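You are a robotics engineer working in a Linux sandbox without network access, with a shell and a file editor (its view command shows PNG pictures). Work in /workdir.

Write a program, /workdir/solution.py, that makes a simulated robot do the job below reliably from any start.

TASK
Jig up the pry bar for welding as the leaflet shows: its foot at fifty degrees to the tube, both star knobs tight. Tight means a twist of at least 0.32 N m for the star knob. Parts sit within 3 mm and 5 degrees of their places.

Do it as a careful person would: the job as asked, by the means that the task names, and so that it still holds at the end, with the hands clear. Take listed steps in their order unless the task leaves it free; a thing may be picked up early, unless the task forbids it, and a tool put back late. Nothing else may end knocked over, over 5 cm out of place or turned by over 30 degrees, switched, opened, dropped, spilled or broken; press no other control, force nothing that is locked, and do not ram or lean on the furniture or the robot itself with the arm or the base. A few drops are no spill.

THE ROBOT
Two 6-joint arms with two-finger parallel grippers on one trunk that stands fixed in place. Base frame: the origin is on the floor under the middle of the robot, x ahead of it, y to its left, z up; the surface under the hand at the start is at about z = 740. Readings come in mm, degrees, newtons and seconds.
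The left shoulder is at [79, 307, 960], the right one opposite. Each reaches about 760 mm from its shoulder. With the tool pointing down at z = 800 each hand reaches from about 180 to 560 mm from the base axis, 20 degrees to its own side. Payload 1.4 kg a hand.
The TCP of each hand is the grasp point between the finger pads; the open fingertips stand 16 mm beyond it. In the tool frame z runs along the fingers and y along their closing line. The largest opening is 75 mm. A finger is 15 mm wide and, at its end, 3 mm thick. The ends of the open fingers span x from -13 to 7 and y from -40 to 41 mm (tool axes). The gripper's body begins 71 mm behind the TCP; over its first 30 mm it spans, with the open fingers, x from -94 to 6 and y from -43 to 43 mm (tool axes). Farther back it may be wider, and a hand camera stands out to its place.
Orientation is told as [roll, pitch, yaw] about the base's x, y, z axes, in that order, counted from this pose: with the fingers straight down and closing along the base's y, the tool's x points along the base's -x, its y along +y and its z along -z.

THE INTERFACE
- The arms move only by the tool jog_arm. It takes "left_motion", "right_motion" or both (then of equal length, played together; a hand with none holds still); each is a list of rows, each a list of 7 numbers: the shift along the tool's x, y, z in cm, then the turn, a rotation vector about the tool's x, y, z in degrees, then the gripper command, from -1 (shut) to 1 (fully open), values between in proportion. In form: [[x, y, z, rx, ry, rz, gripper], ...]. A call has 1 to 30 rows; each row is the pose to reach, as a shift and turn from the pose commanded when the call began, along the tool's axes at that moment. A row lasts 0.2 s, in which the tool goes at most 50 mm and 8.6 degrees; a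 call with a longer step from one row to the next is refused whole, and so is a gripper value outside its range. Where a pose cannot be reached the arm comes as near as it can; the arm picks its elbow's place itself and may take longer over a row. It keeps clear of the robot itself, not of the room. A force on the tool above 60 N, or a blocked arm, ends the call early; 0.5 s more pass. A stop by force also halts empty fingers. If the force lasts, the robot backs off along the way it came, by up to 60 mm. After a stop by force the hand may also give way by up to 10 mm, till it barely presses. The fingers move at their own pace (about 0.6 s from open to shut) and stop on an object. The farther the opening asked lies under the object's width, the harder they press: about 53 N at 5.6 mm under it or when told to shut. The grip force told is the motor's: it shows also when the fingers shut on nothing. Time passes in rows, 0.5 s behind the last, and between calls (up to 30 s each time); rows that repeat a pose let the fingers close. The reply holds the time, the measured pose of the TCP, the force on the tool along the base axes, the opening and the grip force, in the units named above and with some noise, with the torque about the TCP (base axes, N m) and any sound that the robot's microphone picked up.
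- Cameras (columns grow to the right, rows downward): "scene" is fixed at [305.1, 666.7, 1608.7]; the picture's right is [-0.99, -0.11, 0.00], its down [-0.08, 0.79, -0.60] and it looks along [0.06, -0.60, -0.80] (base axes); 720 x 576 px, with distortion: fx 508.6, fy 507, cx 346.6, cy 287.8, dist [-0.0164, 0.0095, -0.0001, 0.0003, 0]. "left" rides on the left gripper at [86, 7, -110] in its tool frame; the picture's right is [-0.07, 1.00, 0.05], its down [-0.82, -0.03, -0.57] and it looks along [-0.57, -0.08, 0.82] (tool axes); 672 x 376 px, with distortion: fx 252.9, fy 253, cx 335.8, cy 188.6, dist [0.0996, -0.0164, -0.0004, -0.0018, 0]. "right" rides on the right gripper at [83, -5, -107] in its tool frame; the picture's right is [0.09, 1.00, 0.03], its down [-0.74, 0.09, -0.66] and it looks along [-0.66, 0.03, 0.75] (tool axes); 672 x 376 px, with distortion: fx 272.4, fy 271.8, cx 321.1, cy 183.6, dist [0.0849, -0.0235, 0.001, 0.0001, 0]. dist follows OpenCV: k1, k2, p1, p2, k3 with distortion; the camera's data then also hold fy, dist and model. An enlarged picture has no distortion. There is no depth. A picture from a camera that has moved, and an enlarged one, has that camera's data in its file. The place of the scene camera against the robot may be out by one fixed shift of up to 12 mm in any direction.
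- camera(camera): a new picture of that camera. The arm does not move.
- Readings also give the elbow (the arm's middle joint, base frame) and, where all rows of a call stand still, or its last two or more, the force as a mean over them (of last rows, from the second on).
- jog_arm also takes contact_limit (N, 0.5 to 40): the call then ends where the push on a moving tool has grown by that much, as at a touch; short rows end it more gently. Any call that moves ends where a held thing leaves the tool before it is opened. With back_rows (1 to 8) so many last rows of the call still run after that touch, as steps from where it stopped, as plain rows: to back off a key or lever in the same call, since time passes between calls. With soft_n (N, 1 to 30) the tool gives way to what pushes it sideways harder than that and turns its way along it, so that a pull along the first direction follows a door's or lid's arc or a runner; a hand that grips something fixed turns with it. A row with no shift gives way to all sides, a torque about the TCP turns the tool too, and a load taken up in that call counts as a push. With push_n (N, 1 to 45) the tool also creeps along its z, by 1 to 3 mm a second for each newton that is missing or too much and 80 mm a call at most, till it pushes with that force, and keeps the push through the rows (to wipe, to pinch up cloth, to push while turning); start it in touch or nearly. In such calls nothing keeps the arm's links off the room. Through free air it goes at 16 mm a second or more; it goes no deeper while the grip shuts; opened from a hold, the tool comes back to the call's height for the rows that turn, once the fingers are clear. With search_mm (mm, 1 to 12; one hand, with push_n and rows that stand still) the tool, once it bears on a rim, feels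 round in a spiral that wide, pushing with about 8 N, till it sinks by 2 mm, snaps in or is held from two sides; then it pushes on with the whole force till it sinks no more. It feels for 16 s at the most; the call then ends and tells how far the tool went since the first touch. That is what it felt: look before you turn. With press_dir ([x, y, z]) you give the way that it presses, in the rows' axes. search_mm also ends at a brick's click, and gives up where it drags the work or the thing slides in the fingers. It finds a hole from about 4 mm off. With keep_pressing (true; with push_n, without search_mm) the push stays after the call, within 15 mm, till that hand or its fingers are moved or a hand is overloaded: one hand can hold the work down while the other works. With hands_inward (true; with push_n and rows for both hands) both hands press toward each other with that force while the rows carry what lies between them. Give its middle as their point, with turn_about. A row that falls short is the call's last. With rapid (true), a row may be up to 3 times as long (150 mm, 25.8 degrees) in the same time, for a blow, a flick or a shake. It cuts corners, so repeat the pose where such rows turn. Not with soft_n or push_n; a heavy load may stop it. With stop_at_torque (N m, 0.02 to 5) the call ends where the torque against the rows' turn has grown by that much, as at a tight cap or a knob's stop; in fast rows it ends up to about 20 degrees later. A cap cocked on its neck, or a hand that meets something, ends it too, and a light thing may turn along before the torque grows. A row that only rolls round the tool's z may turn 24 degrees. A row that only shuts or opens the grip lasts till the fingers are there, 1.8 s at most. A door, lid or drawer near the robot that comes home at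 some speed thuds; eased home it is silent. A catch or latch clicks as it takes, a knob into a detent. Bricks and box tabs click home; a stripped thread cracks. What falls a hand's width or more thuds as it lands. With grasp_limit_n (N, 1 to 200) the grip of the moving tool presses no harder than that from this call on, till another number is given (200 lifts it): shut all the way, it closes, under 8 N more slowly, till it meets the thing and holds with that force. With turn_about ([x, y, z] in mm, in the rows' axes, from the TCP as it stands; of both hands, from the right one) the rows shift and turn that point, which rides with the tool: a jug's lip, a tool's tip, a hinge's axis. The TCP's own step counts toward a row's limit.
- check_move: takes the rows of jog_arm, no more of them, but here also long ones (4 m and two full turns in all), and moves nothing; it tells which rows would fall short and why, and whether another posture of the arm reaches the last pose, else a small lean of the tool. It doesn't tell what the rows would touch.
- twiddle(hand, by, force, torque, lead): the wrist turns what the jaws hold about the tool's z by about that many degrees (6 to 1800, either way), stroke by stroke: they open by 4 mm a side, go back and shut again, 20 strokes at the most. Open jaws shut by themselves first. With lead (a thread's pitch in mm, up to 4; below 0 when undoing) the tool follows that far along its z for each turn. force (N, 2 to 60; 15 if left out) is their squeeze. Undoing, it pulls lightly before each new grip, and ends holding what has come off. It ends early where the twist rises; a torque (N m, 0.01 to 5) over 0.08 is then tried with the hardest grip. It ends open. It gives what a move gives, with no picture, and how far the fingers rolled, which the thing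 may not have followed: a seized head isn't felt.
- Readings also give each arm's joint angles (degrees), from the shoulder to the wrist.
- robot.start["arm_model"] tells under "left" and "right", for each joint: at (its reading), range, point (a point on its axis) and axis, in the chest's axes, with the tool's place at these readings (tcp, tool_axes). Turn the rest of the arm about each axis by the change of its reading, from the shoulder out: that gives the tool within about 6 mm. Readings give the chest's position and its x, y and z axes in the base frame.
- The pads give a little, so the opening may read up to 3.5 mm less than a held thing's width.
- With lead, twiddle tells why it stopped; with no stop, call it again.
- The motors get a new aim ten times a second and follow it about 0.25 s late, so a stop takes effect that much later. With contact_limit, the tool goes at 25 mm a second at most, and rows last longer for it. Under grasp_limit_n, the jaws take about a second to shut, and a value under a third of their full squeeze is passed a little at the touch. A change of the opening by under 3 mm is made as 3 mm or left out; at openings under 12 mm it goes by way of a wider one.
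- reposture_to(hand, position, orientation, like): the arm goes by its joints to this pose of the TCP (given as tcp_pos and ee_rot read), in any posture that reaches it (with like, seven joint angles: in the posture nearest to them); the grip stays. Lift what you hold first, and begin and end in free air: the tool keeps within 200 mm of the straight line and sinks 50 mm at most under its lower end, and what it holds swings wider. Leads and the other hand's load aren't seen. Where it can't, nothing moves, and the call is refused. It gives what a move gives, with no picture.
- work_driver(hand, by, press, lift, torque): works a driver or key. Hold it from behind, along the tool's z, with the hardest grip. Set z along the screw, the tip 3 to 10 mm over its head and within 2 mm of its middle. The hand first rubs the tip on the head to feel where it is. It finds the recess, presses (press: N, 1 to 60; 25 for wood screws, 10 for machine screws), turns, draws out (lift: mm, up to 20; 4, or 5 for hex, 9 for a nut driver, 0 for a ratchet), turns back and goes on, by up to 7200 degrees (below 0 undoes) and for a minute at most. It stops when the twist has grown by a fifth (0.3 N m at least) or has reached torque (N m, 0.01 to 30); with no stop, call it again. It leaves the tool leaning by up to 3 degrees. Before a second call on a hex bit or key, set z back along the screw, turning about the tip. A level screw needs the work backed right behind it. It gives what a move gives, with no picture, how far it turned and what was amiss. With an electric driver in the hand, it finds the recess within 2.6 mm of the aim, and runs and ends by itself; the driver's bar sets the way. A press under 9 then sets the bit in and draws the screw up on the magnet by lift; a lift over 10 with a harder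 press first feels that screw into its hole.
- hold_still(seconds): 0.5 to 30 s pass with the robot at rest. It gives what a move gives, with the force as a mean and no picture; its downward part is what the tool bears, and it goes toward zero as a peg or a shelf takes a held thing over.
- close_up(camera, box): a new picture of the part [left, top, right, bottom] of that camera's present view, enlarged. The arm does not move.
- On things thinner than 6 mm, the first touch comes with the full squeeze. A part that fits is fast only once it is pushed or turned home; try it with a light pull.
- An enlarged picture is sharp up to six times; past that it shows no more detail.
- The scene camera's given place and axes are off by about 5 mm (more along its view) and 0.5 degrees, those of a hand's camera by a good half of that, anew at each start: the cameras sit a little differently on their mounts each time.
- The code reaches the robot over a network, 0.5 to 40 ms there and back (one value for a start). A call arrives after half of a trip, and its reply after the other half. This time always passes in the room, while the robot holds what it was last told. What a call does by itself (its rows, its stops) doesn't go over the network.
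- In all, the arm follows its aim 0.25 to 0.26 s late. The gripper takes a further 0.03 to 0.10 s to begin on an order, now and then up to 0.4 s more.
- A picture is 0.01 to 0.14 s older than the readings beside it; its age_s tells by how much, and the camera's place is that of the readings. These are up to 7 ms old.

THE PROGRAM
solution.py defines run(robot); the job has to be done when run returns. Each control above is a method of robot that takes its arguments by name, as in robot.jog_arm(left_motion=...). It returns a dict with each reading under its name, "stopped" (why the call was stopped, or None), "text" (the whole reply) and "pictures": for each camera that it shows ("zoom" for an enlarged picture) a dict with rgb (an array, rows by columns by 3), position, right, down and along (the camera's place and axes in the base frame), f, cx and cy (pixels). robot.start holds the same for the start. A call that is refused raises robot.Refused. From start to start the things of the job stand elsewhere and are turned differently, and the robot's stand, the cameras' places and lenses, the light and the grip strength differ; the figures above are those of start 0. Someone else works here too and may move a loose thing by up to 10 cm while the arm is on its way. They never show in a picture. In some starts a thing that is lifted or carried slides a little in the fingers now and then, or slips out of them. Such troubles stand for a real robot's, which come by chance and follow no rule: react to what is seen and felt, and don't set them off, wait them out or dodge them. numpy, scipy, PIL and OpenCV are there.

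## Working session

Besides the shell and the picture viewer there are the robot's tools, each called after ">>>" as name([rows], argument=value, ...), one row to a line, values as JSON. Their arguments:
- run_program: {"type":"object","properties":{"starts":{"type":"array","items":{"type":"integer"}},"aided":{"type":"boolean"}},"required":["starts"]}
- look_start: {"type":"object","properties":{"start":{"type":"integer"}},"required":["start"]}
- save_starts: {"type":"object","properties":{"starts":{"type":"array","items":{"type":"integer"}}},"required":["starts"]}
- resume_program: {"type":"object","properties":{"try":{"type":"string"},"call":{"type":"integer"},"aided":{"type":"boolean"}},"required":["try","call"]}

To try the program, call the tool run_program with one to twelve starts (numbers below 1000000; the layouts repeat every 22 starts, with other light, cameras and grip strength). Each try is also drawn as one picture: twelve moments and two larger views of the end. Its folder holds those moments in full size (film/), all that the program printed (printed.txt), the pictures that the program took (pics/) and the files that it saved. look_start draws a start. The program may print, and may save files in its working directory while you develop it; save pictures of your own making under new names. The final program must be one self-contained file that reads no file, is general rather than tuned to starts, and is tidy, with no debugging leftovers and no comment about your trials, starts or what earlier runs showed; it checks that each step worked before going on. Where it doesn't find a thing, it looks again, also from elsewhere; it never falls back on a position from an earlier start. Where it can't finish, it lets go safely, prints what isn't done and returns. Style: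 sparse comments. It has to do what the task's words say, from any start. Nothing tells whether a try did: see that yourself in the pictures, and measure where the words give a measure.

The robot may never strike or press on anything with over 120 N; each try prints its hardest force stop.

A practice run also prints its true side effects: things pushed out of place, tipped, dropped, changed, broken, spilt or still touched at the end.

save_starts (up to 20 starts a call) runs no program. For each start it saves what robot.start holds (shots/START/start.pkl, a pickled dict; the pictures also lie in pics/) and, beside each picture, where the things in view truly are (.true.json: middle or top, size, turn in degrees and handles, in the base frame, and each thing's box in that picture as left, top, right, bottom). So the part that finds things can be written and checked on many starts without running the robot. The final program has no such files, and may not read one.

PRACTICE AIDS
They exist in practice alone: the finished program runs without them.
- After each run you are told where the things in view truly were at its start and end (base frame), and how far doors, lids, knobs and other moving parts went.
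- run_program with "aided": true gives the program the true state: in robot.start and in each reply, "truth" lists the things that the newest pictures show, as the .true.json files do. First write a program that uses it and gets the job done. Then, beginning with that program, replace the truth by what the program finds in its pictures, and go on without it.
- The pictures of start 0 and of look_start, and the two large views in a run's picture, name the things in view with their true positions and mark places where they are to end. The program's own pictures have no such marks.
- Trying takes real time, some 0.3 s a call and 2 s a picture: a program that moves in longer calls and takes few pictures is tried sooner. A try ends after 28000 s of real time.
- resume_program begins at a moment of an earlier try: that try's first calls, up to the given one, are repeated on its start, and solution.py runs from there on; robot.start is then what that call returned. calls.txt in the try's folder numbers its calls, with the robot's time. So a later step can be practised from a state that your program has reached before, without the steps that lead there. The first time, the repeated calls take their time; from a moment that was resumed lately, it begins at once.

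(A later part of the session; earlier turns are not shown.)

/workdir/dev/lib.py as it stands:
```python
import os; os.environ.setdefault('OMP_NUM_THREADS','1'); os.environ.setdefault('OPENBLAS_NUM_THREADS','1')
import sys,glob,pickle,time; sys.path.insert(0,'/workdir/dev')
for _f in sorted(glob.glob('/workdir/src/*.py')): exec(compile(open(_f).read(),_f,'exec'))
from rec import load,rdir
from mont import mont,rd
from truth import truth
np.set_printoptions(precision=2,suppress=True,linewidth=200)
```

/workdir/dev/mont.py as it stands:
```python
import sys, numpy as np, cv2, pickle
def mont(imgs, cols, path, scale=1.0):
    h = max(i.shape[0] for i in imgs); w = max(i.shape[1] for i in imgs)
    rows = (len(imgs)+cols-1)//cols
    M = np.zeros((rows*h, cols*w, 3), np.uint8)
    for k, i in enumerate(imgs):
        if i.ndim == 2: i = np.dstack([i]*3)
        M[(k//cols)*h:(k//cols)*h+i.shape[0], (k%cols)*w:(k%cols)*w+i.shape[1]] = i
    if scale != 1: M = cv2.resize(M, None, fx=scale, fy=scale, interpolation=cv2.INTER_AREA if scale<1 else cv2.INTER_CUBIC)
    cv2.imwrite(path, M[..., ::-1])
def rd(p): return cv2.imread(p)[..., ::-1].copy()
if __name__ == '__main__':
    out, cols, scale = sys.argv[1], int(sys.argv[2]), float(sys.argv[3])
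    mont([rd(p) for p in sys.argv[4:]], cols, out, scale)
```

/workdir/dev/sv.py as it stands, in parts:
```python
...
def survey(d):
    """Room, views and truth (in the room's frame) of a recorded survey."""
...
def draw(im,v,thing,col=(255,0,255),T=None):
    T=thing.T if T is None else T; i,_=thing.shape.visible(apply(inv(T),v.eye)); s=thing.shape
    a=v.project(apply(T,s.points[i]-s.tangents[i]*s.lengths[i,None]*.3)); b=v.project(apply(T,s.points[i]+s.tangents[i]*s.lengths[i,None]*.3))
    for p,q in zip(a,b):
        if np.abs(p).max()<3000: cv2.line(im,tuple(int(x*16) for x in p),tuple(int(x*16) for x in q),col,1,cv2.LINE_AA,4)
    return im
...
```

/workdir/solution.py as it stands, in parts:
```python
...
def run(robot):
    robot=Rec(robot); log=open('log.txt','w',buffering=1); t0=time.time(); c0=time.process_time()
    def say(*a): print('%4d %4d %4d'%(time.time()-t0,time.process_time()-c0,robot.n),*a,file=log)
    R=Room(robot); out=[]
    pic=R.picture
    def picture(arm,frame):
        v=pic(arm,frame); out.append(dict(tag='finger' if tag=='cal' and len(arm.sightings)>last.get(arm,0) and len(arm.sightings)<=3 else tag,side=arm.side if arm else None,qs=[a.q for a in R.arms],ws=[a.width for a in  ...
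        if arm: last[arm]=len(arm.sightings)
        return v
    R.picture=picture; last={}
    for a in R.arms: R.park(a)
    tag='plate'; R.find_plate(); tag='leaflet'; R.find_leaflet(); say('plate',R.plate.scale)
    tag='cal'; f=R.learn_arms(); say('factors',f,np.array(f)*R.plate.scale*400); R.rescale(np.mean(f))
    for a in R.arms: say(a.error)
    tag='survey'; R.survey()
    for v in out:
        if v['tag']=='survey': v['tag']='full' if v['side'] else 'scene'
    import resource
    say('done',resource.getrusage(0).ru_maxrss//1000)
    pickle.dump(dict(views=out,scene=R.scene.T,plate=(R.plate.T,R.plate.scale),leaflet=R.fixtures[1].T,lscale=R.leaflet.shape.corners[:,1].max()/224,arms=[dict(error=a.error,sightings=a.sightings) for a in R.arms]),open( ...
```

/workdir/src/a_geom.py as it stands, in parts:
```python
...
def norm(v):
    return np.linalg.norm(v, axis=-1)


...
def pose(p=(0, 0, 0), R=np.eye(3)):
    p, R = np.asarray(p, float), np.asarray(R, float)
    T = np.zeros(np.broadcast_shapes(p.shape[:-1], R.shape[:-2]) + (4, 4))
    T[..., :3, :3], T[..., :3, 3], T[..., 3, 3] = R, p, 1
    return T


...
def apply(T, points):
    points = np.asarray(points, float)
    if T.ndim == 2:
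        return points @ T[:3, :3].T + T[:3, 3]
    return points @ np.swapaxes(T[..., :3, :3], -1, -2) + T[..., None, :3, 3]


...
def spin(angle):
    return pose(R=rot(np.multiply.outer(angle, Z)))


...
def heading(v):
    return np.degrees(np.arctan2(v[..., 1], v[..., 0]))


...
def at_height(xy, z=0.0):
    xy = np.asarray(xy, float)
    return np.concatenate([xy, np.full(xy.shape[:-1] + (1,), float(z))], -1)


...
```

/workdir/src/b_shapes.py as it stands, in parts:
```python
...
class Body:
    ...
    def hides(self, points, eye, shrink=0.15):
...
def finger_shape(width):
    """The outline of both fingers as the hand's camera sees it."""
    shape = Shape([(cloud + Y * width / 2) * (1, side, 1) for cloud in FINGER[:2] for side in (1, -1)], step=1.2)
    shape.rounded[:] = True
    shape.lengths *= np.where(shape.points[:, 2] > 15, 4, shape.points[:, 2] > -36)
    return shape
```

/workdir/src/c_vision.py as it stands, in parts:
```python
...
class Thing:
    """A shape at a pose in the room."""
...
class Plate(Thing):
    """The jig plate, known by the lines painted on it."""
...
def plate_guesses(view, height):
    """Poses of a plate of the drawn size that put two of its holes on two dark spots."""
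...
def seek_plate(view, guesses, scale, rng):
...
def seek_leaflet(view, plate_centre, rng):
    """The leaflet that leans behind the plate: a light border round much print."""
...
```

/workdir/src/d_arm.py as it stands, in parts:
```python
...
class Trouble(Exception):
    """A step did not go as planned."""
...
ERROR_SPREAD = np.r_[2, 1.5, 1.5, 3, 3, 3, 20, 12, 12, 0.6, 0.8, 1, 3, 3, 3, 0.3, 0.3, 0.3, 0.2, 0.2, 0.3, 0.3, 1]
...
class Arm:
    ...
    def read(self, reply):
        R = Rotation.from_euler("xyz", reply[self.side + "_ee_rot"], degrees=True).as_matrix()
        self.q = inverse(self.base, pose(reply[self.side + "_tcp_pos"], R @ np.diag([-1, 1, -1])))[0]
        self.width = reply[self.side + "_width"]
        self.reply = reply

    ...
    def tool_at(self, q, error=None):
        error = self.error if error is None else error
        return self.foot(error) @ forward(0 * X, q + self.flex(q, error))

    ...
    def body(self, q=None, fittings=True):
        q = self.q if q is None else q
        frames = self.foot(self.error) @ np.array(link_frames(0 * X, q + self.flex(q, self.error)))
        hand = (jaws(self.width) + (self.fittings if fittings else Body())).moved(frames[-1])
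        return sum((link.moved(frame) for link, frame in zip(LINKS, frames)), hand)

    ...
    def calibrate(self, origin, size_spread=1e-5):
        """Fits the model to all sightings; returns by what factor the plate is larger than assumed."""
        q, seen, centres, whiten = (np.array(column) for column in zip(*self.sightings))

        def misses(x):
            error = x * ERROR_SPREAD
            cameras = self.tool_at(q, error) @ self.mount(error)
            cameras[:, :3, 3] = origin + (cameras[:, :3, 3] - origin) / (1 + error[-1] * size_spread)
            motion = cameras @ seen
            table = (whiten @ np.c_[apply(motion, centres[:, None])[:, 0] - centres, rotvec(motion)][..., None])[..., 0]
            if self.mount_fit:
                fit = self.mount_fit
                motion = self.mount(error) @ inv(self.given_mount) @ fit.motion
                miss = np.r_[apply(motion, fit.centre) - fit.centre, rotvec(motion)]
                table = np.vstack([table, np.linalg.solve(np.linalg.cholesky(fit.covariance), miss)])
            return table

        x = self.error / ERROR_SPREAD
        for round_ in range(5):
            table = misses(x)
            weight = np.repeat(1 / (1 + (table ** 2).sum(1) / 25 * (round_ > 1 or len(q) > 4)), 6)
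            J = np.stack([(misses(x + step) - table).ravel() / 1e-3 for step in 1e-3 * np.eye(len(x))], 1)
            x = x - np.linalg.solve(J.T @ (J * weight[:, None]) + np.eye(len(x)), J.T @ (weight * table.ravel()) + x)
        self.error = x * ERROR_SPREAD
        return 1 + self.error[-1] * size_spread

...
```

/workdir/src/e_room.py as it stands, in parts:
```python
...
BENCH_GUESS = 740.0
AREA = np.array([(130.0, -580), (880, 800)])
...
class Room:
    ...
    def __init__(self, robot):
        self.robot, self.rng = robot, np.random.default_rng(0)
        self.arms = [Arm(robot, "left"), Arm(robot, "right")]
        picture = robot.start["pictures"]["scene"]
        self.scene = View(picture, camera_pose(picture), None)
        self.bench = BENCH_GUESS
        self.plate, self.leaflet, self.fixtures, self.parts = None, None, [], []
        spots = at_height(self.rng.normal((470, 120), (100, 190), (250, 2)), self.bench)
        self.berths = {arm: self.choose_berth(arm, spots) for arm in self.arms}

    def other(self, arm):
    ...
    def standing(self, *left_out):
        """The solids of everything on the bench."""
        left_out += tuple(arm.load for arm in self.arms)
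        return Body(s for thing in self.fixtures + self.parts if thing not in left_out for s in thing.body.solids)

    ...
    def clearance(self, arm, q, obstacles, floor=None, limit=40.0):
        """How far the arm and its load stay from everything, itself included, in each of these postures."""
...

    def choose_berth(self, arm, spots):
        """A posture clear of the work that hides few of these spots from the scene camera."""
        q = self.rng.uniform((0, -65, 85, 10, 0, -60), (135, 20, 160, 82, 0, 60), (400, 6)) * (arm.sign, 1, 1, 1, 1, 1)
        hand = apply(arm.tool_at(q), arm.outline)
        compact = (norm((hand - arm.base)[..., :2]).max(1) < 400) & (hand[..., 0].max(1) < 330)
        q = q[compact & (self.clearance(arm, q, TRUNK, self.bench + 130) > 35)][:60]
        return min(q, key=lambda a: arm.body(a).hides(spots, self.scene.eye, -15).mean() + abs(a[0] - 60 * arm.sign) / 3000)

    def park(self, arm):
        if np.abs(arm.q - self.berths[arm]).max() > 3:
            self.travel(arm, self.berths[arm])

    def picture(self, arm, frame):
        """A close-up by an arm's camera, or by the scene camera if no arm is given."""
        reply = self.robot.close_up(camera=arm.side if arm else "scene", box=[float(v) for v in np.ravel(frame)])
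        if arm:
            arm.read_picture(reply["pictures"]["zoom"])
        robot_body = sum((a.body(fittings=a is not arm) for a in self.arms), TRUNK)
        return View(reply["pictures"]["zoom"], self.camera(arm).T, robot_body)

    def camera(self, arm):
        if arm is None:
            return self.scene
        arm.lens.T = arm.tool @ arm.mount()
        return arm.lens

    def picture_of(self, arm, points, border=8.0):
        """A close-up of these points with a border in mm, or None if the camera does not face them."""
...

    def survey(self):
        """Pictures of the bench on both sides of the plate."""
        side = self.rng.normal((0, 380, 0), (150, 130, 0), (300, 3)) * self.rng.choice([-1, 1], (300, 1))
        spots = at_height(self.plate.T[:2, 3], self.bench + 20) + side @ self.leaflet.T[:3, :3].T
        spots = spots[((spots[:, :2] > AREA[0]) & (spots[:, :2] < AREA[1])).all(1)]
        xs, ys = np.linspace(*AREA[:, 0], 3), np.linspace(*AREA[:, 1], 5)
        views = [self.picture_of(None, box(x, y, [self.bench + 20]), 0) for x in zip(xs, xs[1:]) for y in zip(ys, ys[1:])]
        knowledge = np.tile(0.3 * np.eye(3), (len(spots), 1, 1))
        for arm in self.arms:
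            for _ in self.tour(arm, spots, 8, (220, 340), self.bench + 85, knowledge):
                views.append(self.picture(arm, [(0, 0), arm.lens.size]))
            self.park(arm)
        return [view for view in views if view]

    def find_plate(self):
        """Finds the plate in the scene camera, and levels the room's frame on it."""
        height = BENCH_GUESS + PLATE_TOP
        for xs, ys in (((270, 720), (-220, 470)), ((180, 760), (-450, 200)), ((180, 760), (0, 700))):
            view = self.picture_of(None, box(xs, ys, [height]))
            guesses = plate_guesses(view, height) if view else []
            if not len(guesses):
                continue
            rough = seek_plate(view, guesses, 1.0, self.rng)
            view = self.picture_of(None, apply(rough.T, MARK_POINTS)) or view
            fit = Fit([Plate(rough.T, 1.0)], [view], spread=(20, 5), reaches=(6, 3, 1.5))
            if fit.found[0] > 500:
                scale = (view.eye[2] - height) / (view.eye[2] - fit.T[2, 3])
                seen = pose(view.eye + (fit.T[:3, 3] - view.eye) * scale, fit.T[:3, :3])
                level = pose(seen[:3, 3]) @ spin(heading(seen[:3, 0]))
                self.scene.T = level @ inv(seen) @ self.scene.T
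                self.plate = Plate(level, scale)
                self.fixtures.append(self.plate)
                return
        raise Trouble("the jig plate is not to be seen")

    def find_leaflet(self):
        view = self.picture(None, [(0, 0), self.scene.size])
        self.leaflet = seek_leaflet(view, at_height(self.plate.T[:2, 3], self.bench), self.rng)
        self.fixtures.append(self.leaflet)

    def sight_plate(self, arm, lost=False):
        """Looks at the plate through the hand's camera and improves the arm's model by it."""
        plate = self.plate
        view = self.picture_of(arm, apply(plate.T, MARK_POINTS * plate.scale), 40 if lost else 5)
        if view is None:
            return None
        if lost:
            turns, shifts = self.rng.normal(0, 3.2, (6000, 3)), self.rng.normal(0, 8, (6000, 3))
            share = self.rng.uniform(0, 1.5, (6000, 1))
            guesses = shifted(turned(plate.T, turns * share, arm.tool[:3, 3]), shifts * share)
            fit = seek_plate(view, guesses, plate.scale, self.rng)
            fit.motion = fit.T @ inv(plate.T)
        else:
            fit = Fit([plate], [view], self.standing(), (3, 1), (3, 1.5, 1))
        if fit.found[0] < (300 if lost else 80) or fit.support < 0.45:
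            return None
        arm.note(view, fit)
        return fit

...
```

```bash
cd /workdir && ls runs/015_start54/pics; tail -qn1 runs/015_start*/log.txt; grep -h factors runs/015*/log.txt; python3 dev/mont.py /tmp/a.png 4 .55 runs/015_start54/pics/*zoom*.png
```

```text
000_left.json
000_left.png
000_right.json
000_right.png
000_scene.json
000_scene.png
004_zoom.json
004_zoom.png
005_zoom.json
005_zoom.png
006_zoom.json
006_zoom.png
007_zoom.json
007_zoom.png
008_zoom.json
008_zoom.png
009_zoom.json
009_zoom.png
 129    8   91 done 155
 131    8   95 done 155
 118    8   90 done 153
 131    8   92 done 155
 136    8   92 done 156
 117    8   89 done 156
 123    8   92 done 156
 134    8   93 done 155
 127    8   91 done 155
 171    8   91 done 157
  85    6   49 factors [np.float64(1.009516445072258), np.float64(1.0184159619723463)] [374.03 377.33]
  88    7   53 factors [np.float64(1.0040202181558684), np.float64(1.0082229437639756)] [386.45 388.07]
  74    7   48 factors [np.float64(1.0205132536932748), np.float64(1.0226360309824465)] [386.47 387.27]
  86    6   50 factors [np.float64(1.0030857934938713), np.float64(1.021322533320492)] [369.8  376.52]
  84    7   50 factors [np.float64(1.0051419124009053), np.float64(0.999760764336039)] [372.41 370.42]
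  73    6   47 factors [np.float64(0.997679646889226), np.float64(0.9967337893718581)] [386.6  386.24]
  77    6   50 factors [np.float64(1.0030699648408326), np.float64(1.0042966360576462)] [373.19 373.64]
  88    7   51 factors [np.float64(0.9991637734397797), np.float64(1.001284930291059)] [385.5  386.32]
  82    6   49 factors [np.float64(1.015273333437073), np.float64(1.017453359921062)] [387.11 387.95]
 122    6   49 factors [np.float64(1.007276166190628), np.float64(1.0078231537460924)] [399.7  399.92]
```

View /tmp/a.png

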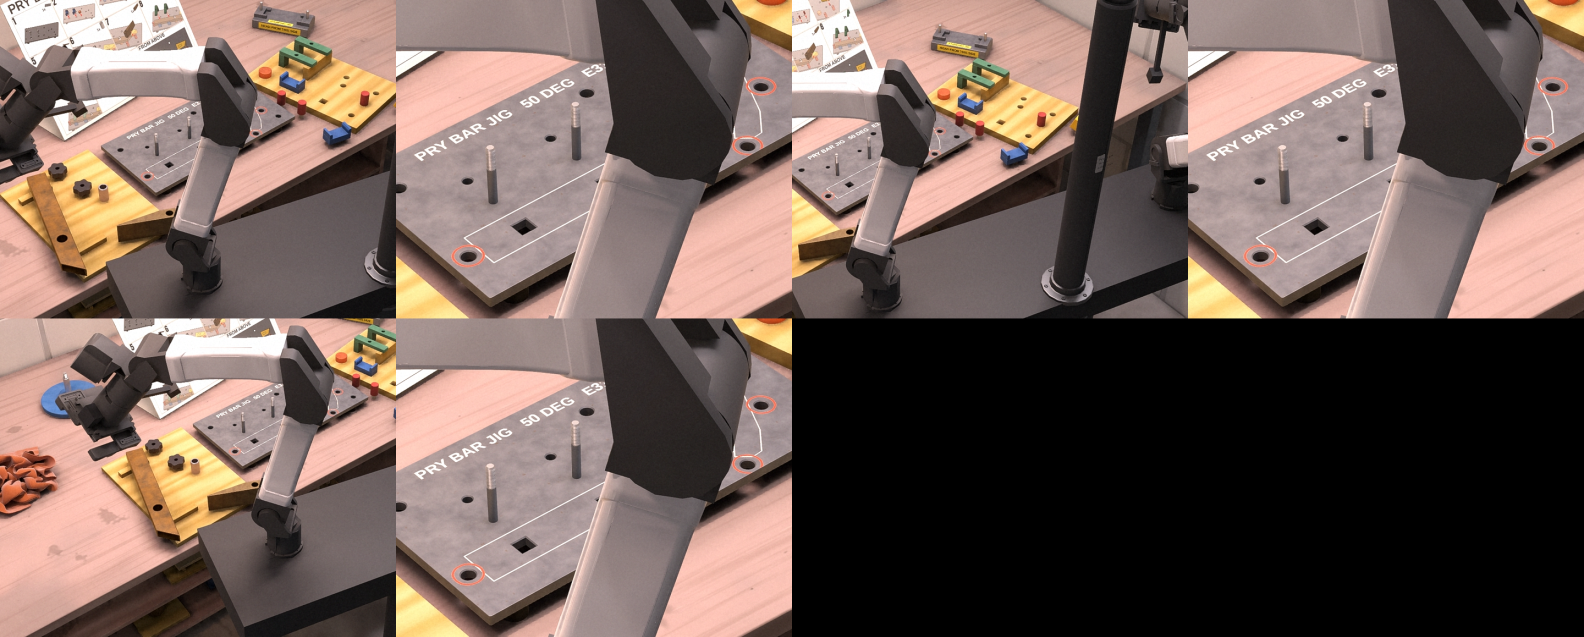

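```bash
cd /workdir/dev && cat > t1.py <<'E'
from sv import *
ims=[]
for d in sorted(glob.glob('/workdir/runs/015*')):
    if not os.path.exists(d+'/survey.pkl'): continue
    R,V,T=survey(d); print(d[-2:],R.fs,R.true_scale*400,[(a.mount_fit and round(a.mount_fit.support,2),a.error[12:15]) for a in R.arms])
    if d[-2:] in('48','44'):
        a=R.arms[1]
        for v in V:
            if v.tag=='finger' and v.arm is a: ims.append(draw(v.rgb.copy(),v,Thing('f',finger_shape(75),a.tool_at(v.q))))
mont(ims,3,'/tmp/a.png',.8)
E
python3 t1.py
```

```text
44 [374.11 377.41] 375.0 [(np.float64(0.55), array([-3.16, -0.33,  2.02])), (np.float64(0.58), array([ 1.86, -3.02, -2.17]))]
46 [386.48 388.12] 386.0 [(np.float64(0.61), array([-0.5 ,  2.68,  2.27])), (np.float64(0.53), array([-2.01, -2.65,  5.22]))]
47 [386.67 387.43] 387.0 [(np.float64(0.6), array([ 0.04,  2.94, -2.85])), (np.float64(0.54), array([-1.3 , -0.37,  4.58]))]
48 [369.86 370.4 ] 369.0 [(np.float64(0.56), array([-2.92, -0.95,  1.15])), (np.float64(0.61), array([-0.06,  2.21,  4.32]))]
49 [372.57 370.43] 371.0 [(np.float64(0.51), array([-0.73,  0.04,  0.32])), (np.float64(0.52), array([ 2.93,  1.76, -1.22]))]
50 [386.59 386.21] 386.0 [(np.float64(0.59), array([-1.09, -2.36, -0.14])), (np.float64(0.6), array([ 1.82, -0.03,  4.48]))]
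51 [373.22 373.67] 373.0 [(np.float64(0.43), array([ 1.94, -1.38,  0.89])), (np.float64(0.51), array([4.49, 0.11, 1.46]))]
52 [385.51 386.32] 386.0 [(np.float64(0.56), array([-2.44, -1.01,  2.47])), (np.float64(0.59), array([-0.59, -2.23,  2.56]))]
53 [387.21 388.11] 386.0 [(np.float64(0.52), array([-0.87,  0.84, -0.42])), (np.float64(0.62), array([ 4.21,  1.08, -0.1 ]))]
55 [399.73 399.96] 399.0 [(np.float64(0.58), array([ 3.03,  1.6 , -6.1 ])), (np.float64(0.48), array([0.89, 3.87, 4.43]))]
```

View /tmp/a.png

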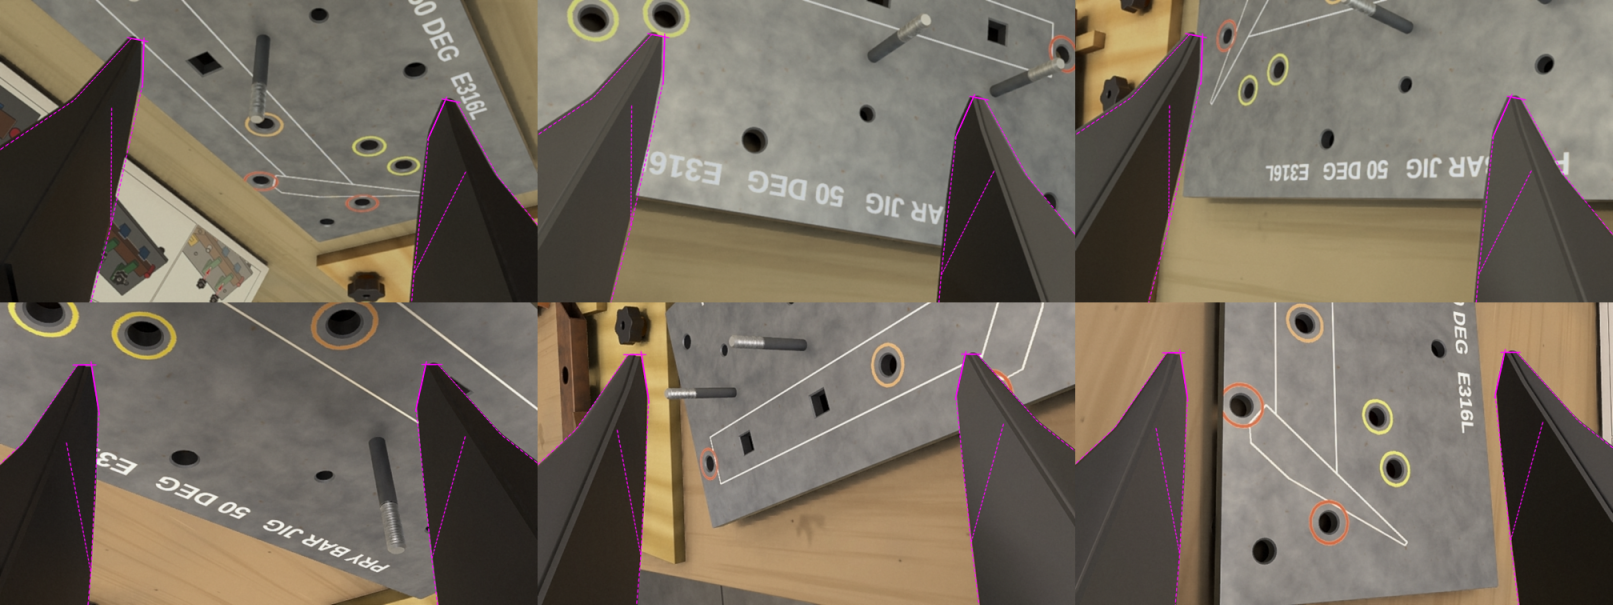

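```bash
cd /workdir && python3 - <<'E'
s=open('src/d_arm.py').read()
s=s.replace('''        x = self.error / ERROR_SPREAD
        for round_ in range(5):
            table = misses(x)
            weight = np.repeat(1 / (1 + (table ** 2).sum(1) / 25 * (round_ > 1 or len(q) > 4)), 6)
''','''        x = np.zeros(len(ERROR_SPREAD))
        for tolerance in (1e7, 1e4, 500, 60, 25, 25):
            table = misses(x)
            weight = np.repeat(1 / (1 + (table ** 2).sum(1) / tolerance), 6)
''')
open('src/d_arm.py','w').write(s)
s=open('src/e_room.py').read()
a=s.index('    def find_plate'); b=s.index('    def sight_plate')
s=s[:a]+'''    def spot_plate(self):
        """A fit of the plate, at its drawn size, to the scene camera's picture."""
        height = BENCH_GUESS + PLATE_TOP
        for xs, ys in (((270, 720), (-220, 470)), ((180, 760), (-450, 200)), ((180, 760), (0, 700))) * 2:
            self.clear_view(self.rng.uniform((xs[0], ys[0], height), (xs[1], ys[1], height), (200, 3)))
            view = self.picture_of(None, box(xs, ys, [height]))
            guesses = plate_guesses(view, height) if view else []
            if len(guesses):
                fit = self.refit_plate(seek_plate(view, guesses, 1.0, self.rng))
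                if fit.found[0] > 250 and fit.support > 0.5:
                    return fit
        raise Trouble("the jig plate is not to be seen")

    def refit_plate(self, rough):
        view = self.picture_of(None, apply(rough.T, MARK_POINTS))
        return Fit([Plate(rough.T, 1.0)], [view], spread=(20, 5), reaches=(6, 3, 1.5)) if view else rough

    def level_on(self, fit):
        """Levels the room's frame on the plate; its size follows from the guessed height until the arms know better."""
        eye = self.scene.eye
        scale = (eye[2] - BENCH_GUESS - PLATE_TOP) / (eye[2] - fit.T[2, 3])
        seen = pose(eye + (fit.T[:3, 3] - eye) * scale, fit.T[:3, :3])
        level = pose(seen[:3, 3]) @ spin(heading(seen[:3, 0]))
        self.scene.T, fit.T = level @ inv(seen) @ self.scene.T, level @ inv(seen) @ fit.T
        self.plate = Plate(level, scale)
        whole = self.picture(None, [(0, 0), self.scene.size])
        self.leaflet = seek_leaflet(whole, at_height(level[:2, 3], self.bench), self.rng)
        self.fixtures = [self.plate, self.leaflet]

    def find_plate(self):
        fit = self.spot_plate()
        self.level_on(fit)
        self.clear_view(np.vstack([apply(self.plate.T, MARK_POINTS[::2]), self.likely_spots(150)]))
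        self.level_on(max(fit, self.refit_plate(fit), key=lambda each: each.found[0]))

'''+s[b:]
s=s.replace('''        spots = at_height(self.rng.normal((470, 120), (100, 190), (250, 2)), self.bench)
        self.berths = {arm: self.choose_berth(arm, spots) for arm in self.arms}
''','''        self.berths = {}
''')
a=s.index('    def choose_berth'); b=s.index('    def park')
s=s[:a]+'''    def choose_berth(self, arm, spots):
        """A posture clear of the work that hides few of these spots from the scene camera."""
        q = self.rng.uniform((0, -70, 70, 0, 0, -60), (135, 45, 160, 82, 0, 60), (500, 6)) * (arm.sign, 1, 1, 1, 1, 1)
        q = np.vstack([self.berths.get(arm, q[0]), q])
        hand = apply(arm.tool_at(q), arm.outline)
        compact = (norm((hand - arm.base)[..., :2]).max(1) < 400) & (hand[..., 0].max(1) < 330)
        aside = ((hand[..., 1] * arm.sign).min(1) > 400) & bool(self.plate)
        q = q[compact | aside]
        q = q[self.clearance(arm, q, self.standing() + TRUNK, self.bench + 130) > 35][:70]
        hidden = [arm.body(posture).hides(spots, self.scene.eye, -15).mean() for posture in q]
        return q[np.argmin(hidden + np.minimum(norm(q - arm.q), 50) / 2000 + np.abs(q[:, 0] - 60 * arm.sign) / 3000)]

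    def clear_view(self, spots):
        for arm in self.arms:
            self.berths[arm] = self.choose_berth(arm, spots)
            self.park(arm)

'''+s[b:]
s=s.replace('''    def survey(self):
        """Pictures of the bench on both sides of the plate."""
        side = self.rng.normal((0, 380, 0), (150, 130, 0), (300, 3)) * self.rng.choice([-1, 1], (300, 1))
        spots = at_height(self.plate.T[:2, 3], self.bench + 20) + side @ self.leaflet.T[:3, :3].T
        spots = spots[((spots[:, :2] > AREA[0]) & (spots[:, :2] < AREA[1])).all(1)]
''','''    def likely_spots(self, count):
        side = self.rng.normal((0, 380, 0), (150, 130, 0), (count, 3)) * self.rng.choice([-1, 1], (count, 1))
        spots = at_height(self.plate.T[:2, 3], self.bench + 20) + side @ self.leaflet.T[:3, :3].T
        return spots[((spots[:, :2] > AREA[0]) & (spots[:, :2] < AREA[1])).all(1)]

    def survey(self):
        """Pictures of the bench on both sides of the plate."""
        spots = self.likely_spots(300)
''')
open('src/e_room.py','w').write(s)
s=open('solution.py').read()
s=s.replace("    for a in R.arms: R.park(a)\n","").replace("tag='leaflet'; R.find_leaflet(); ","")
open('solution.py','w').write(s)
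E
```

```text
(no output)
```

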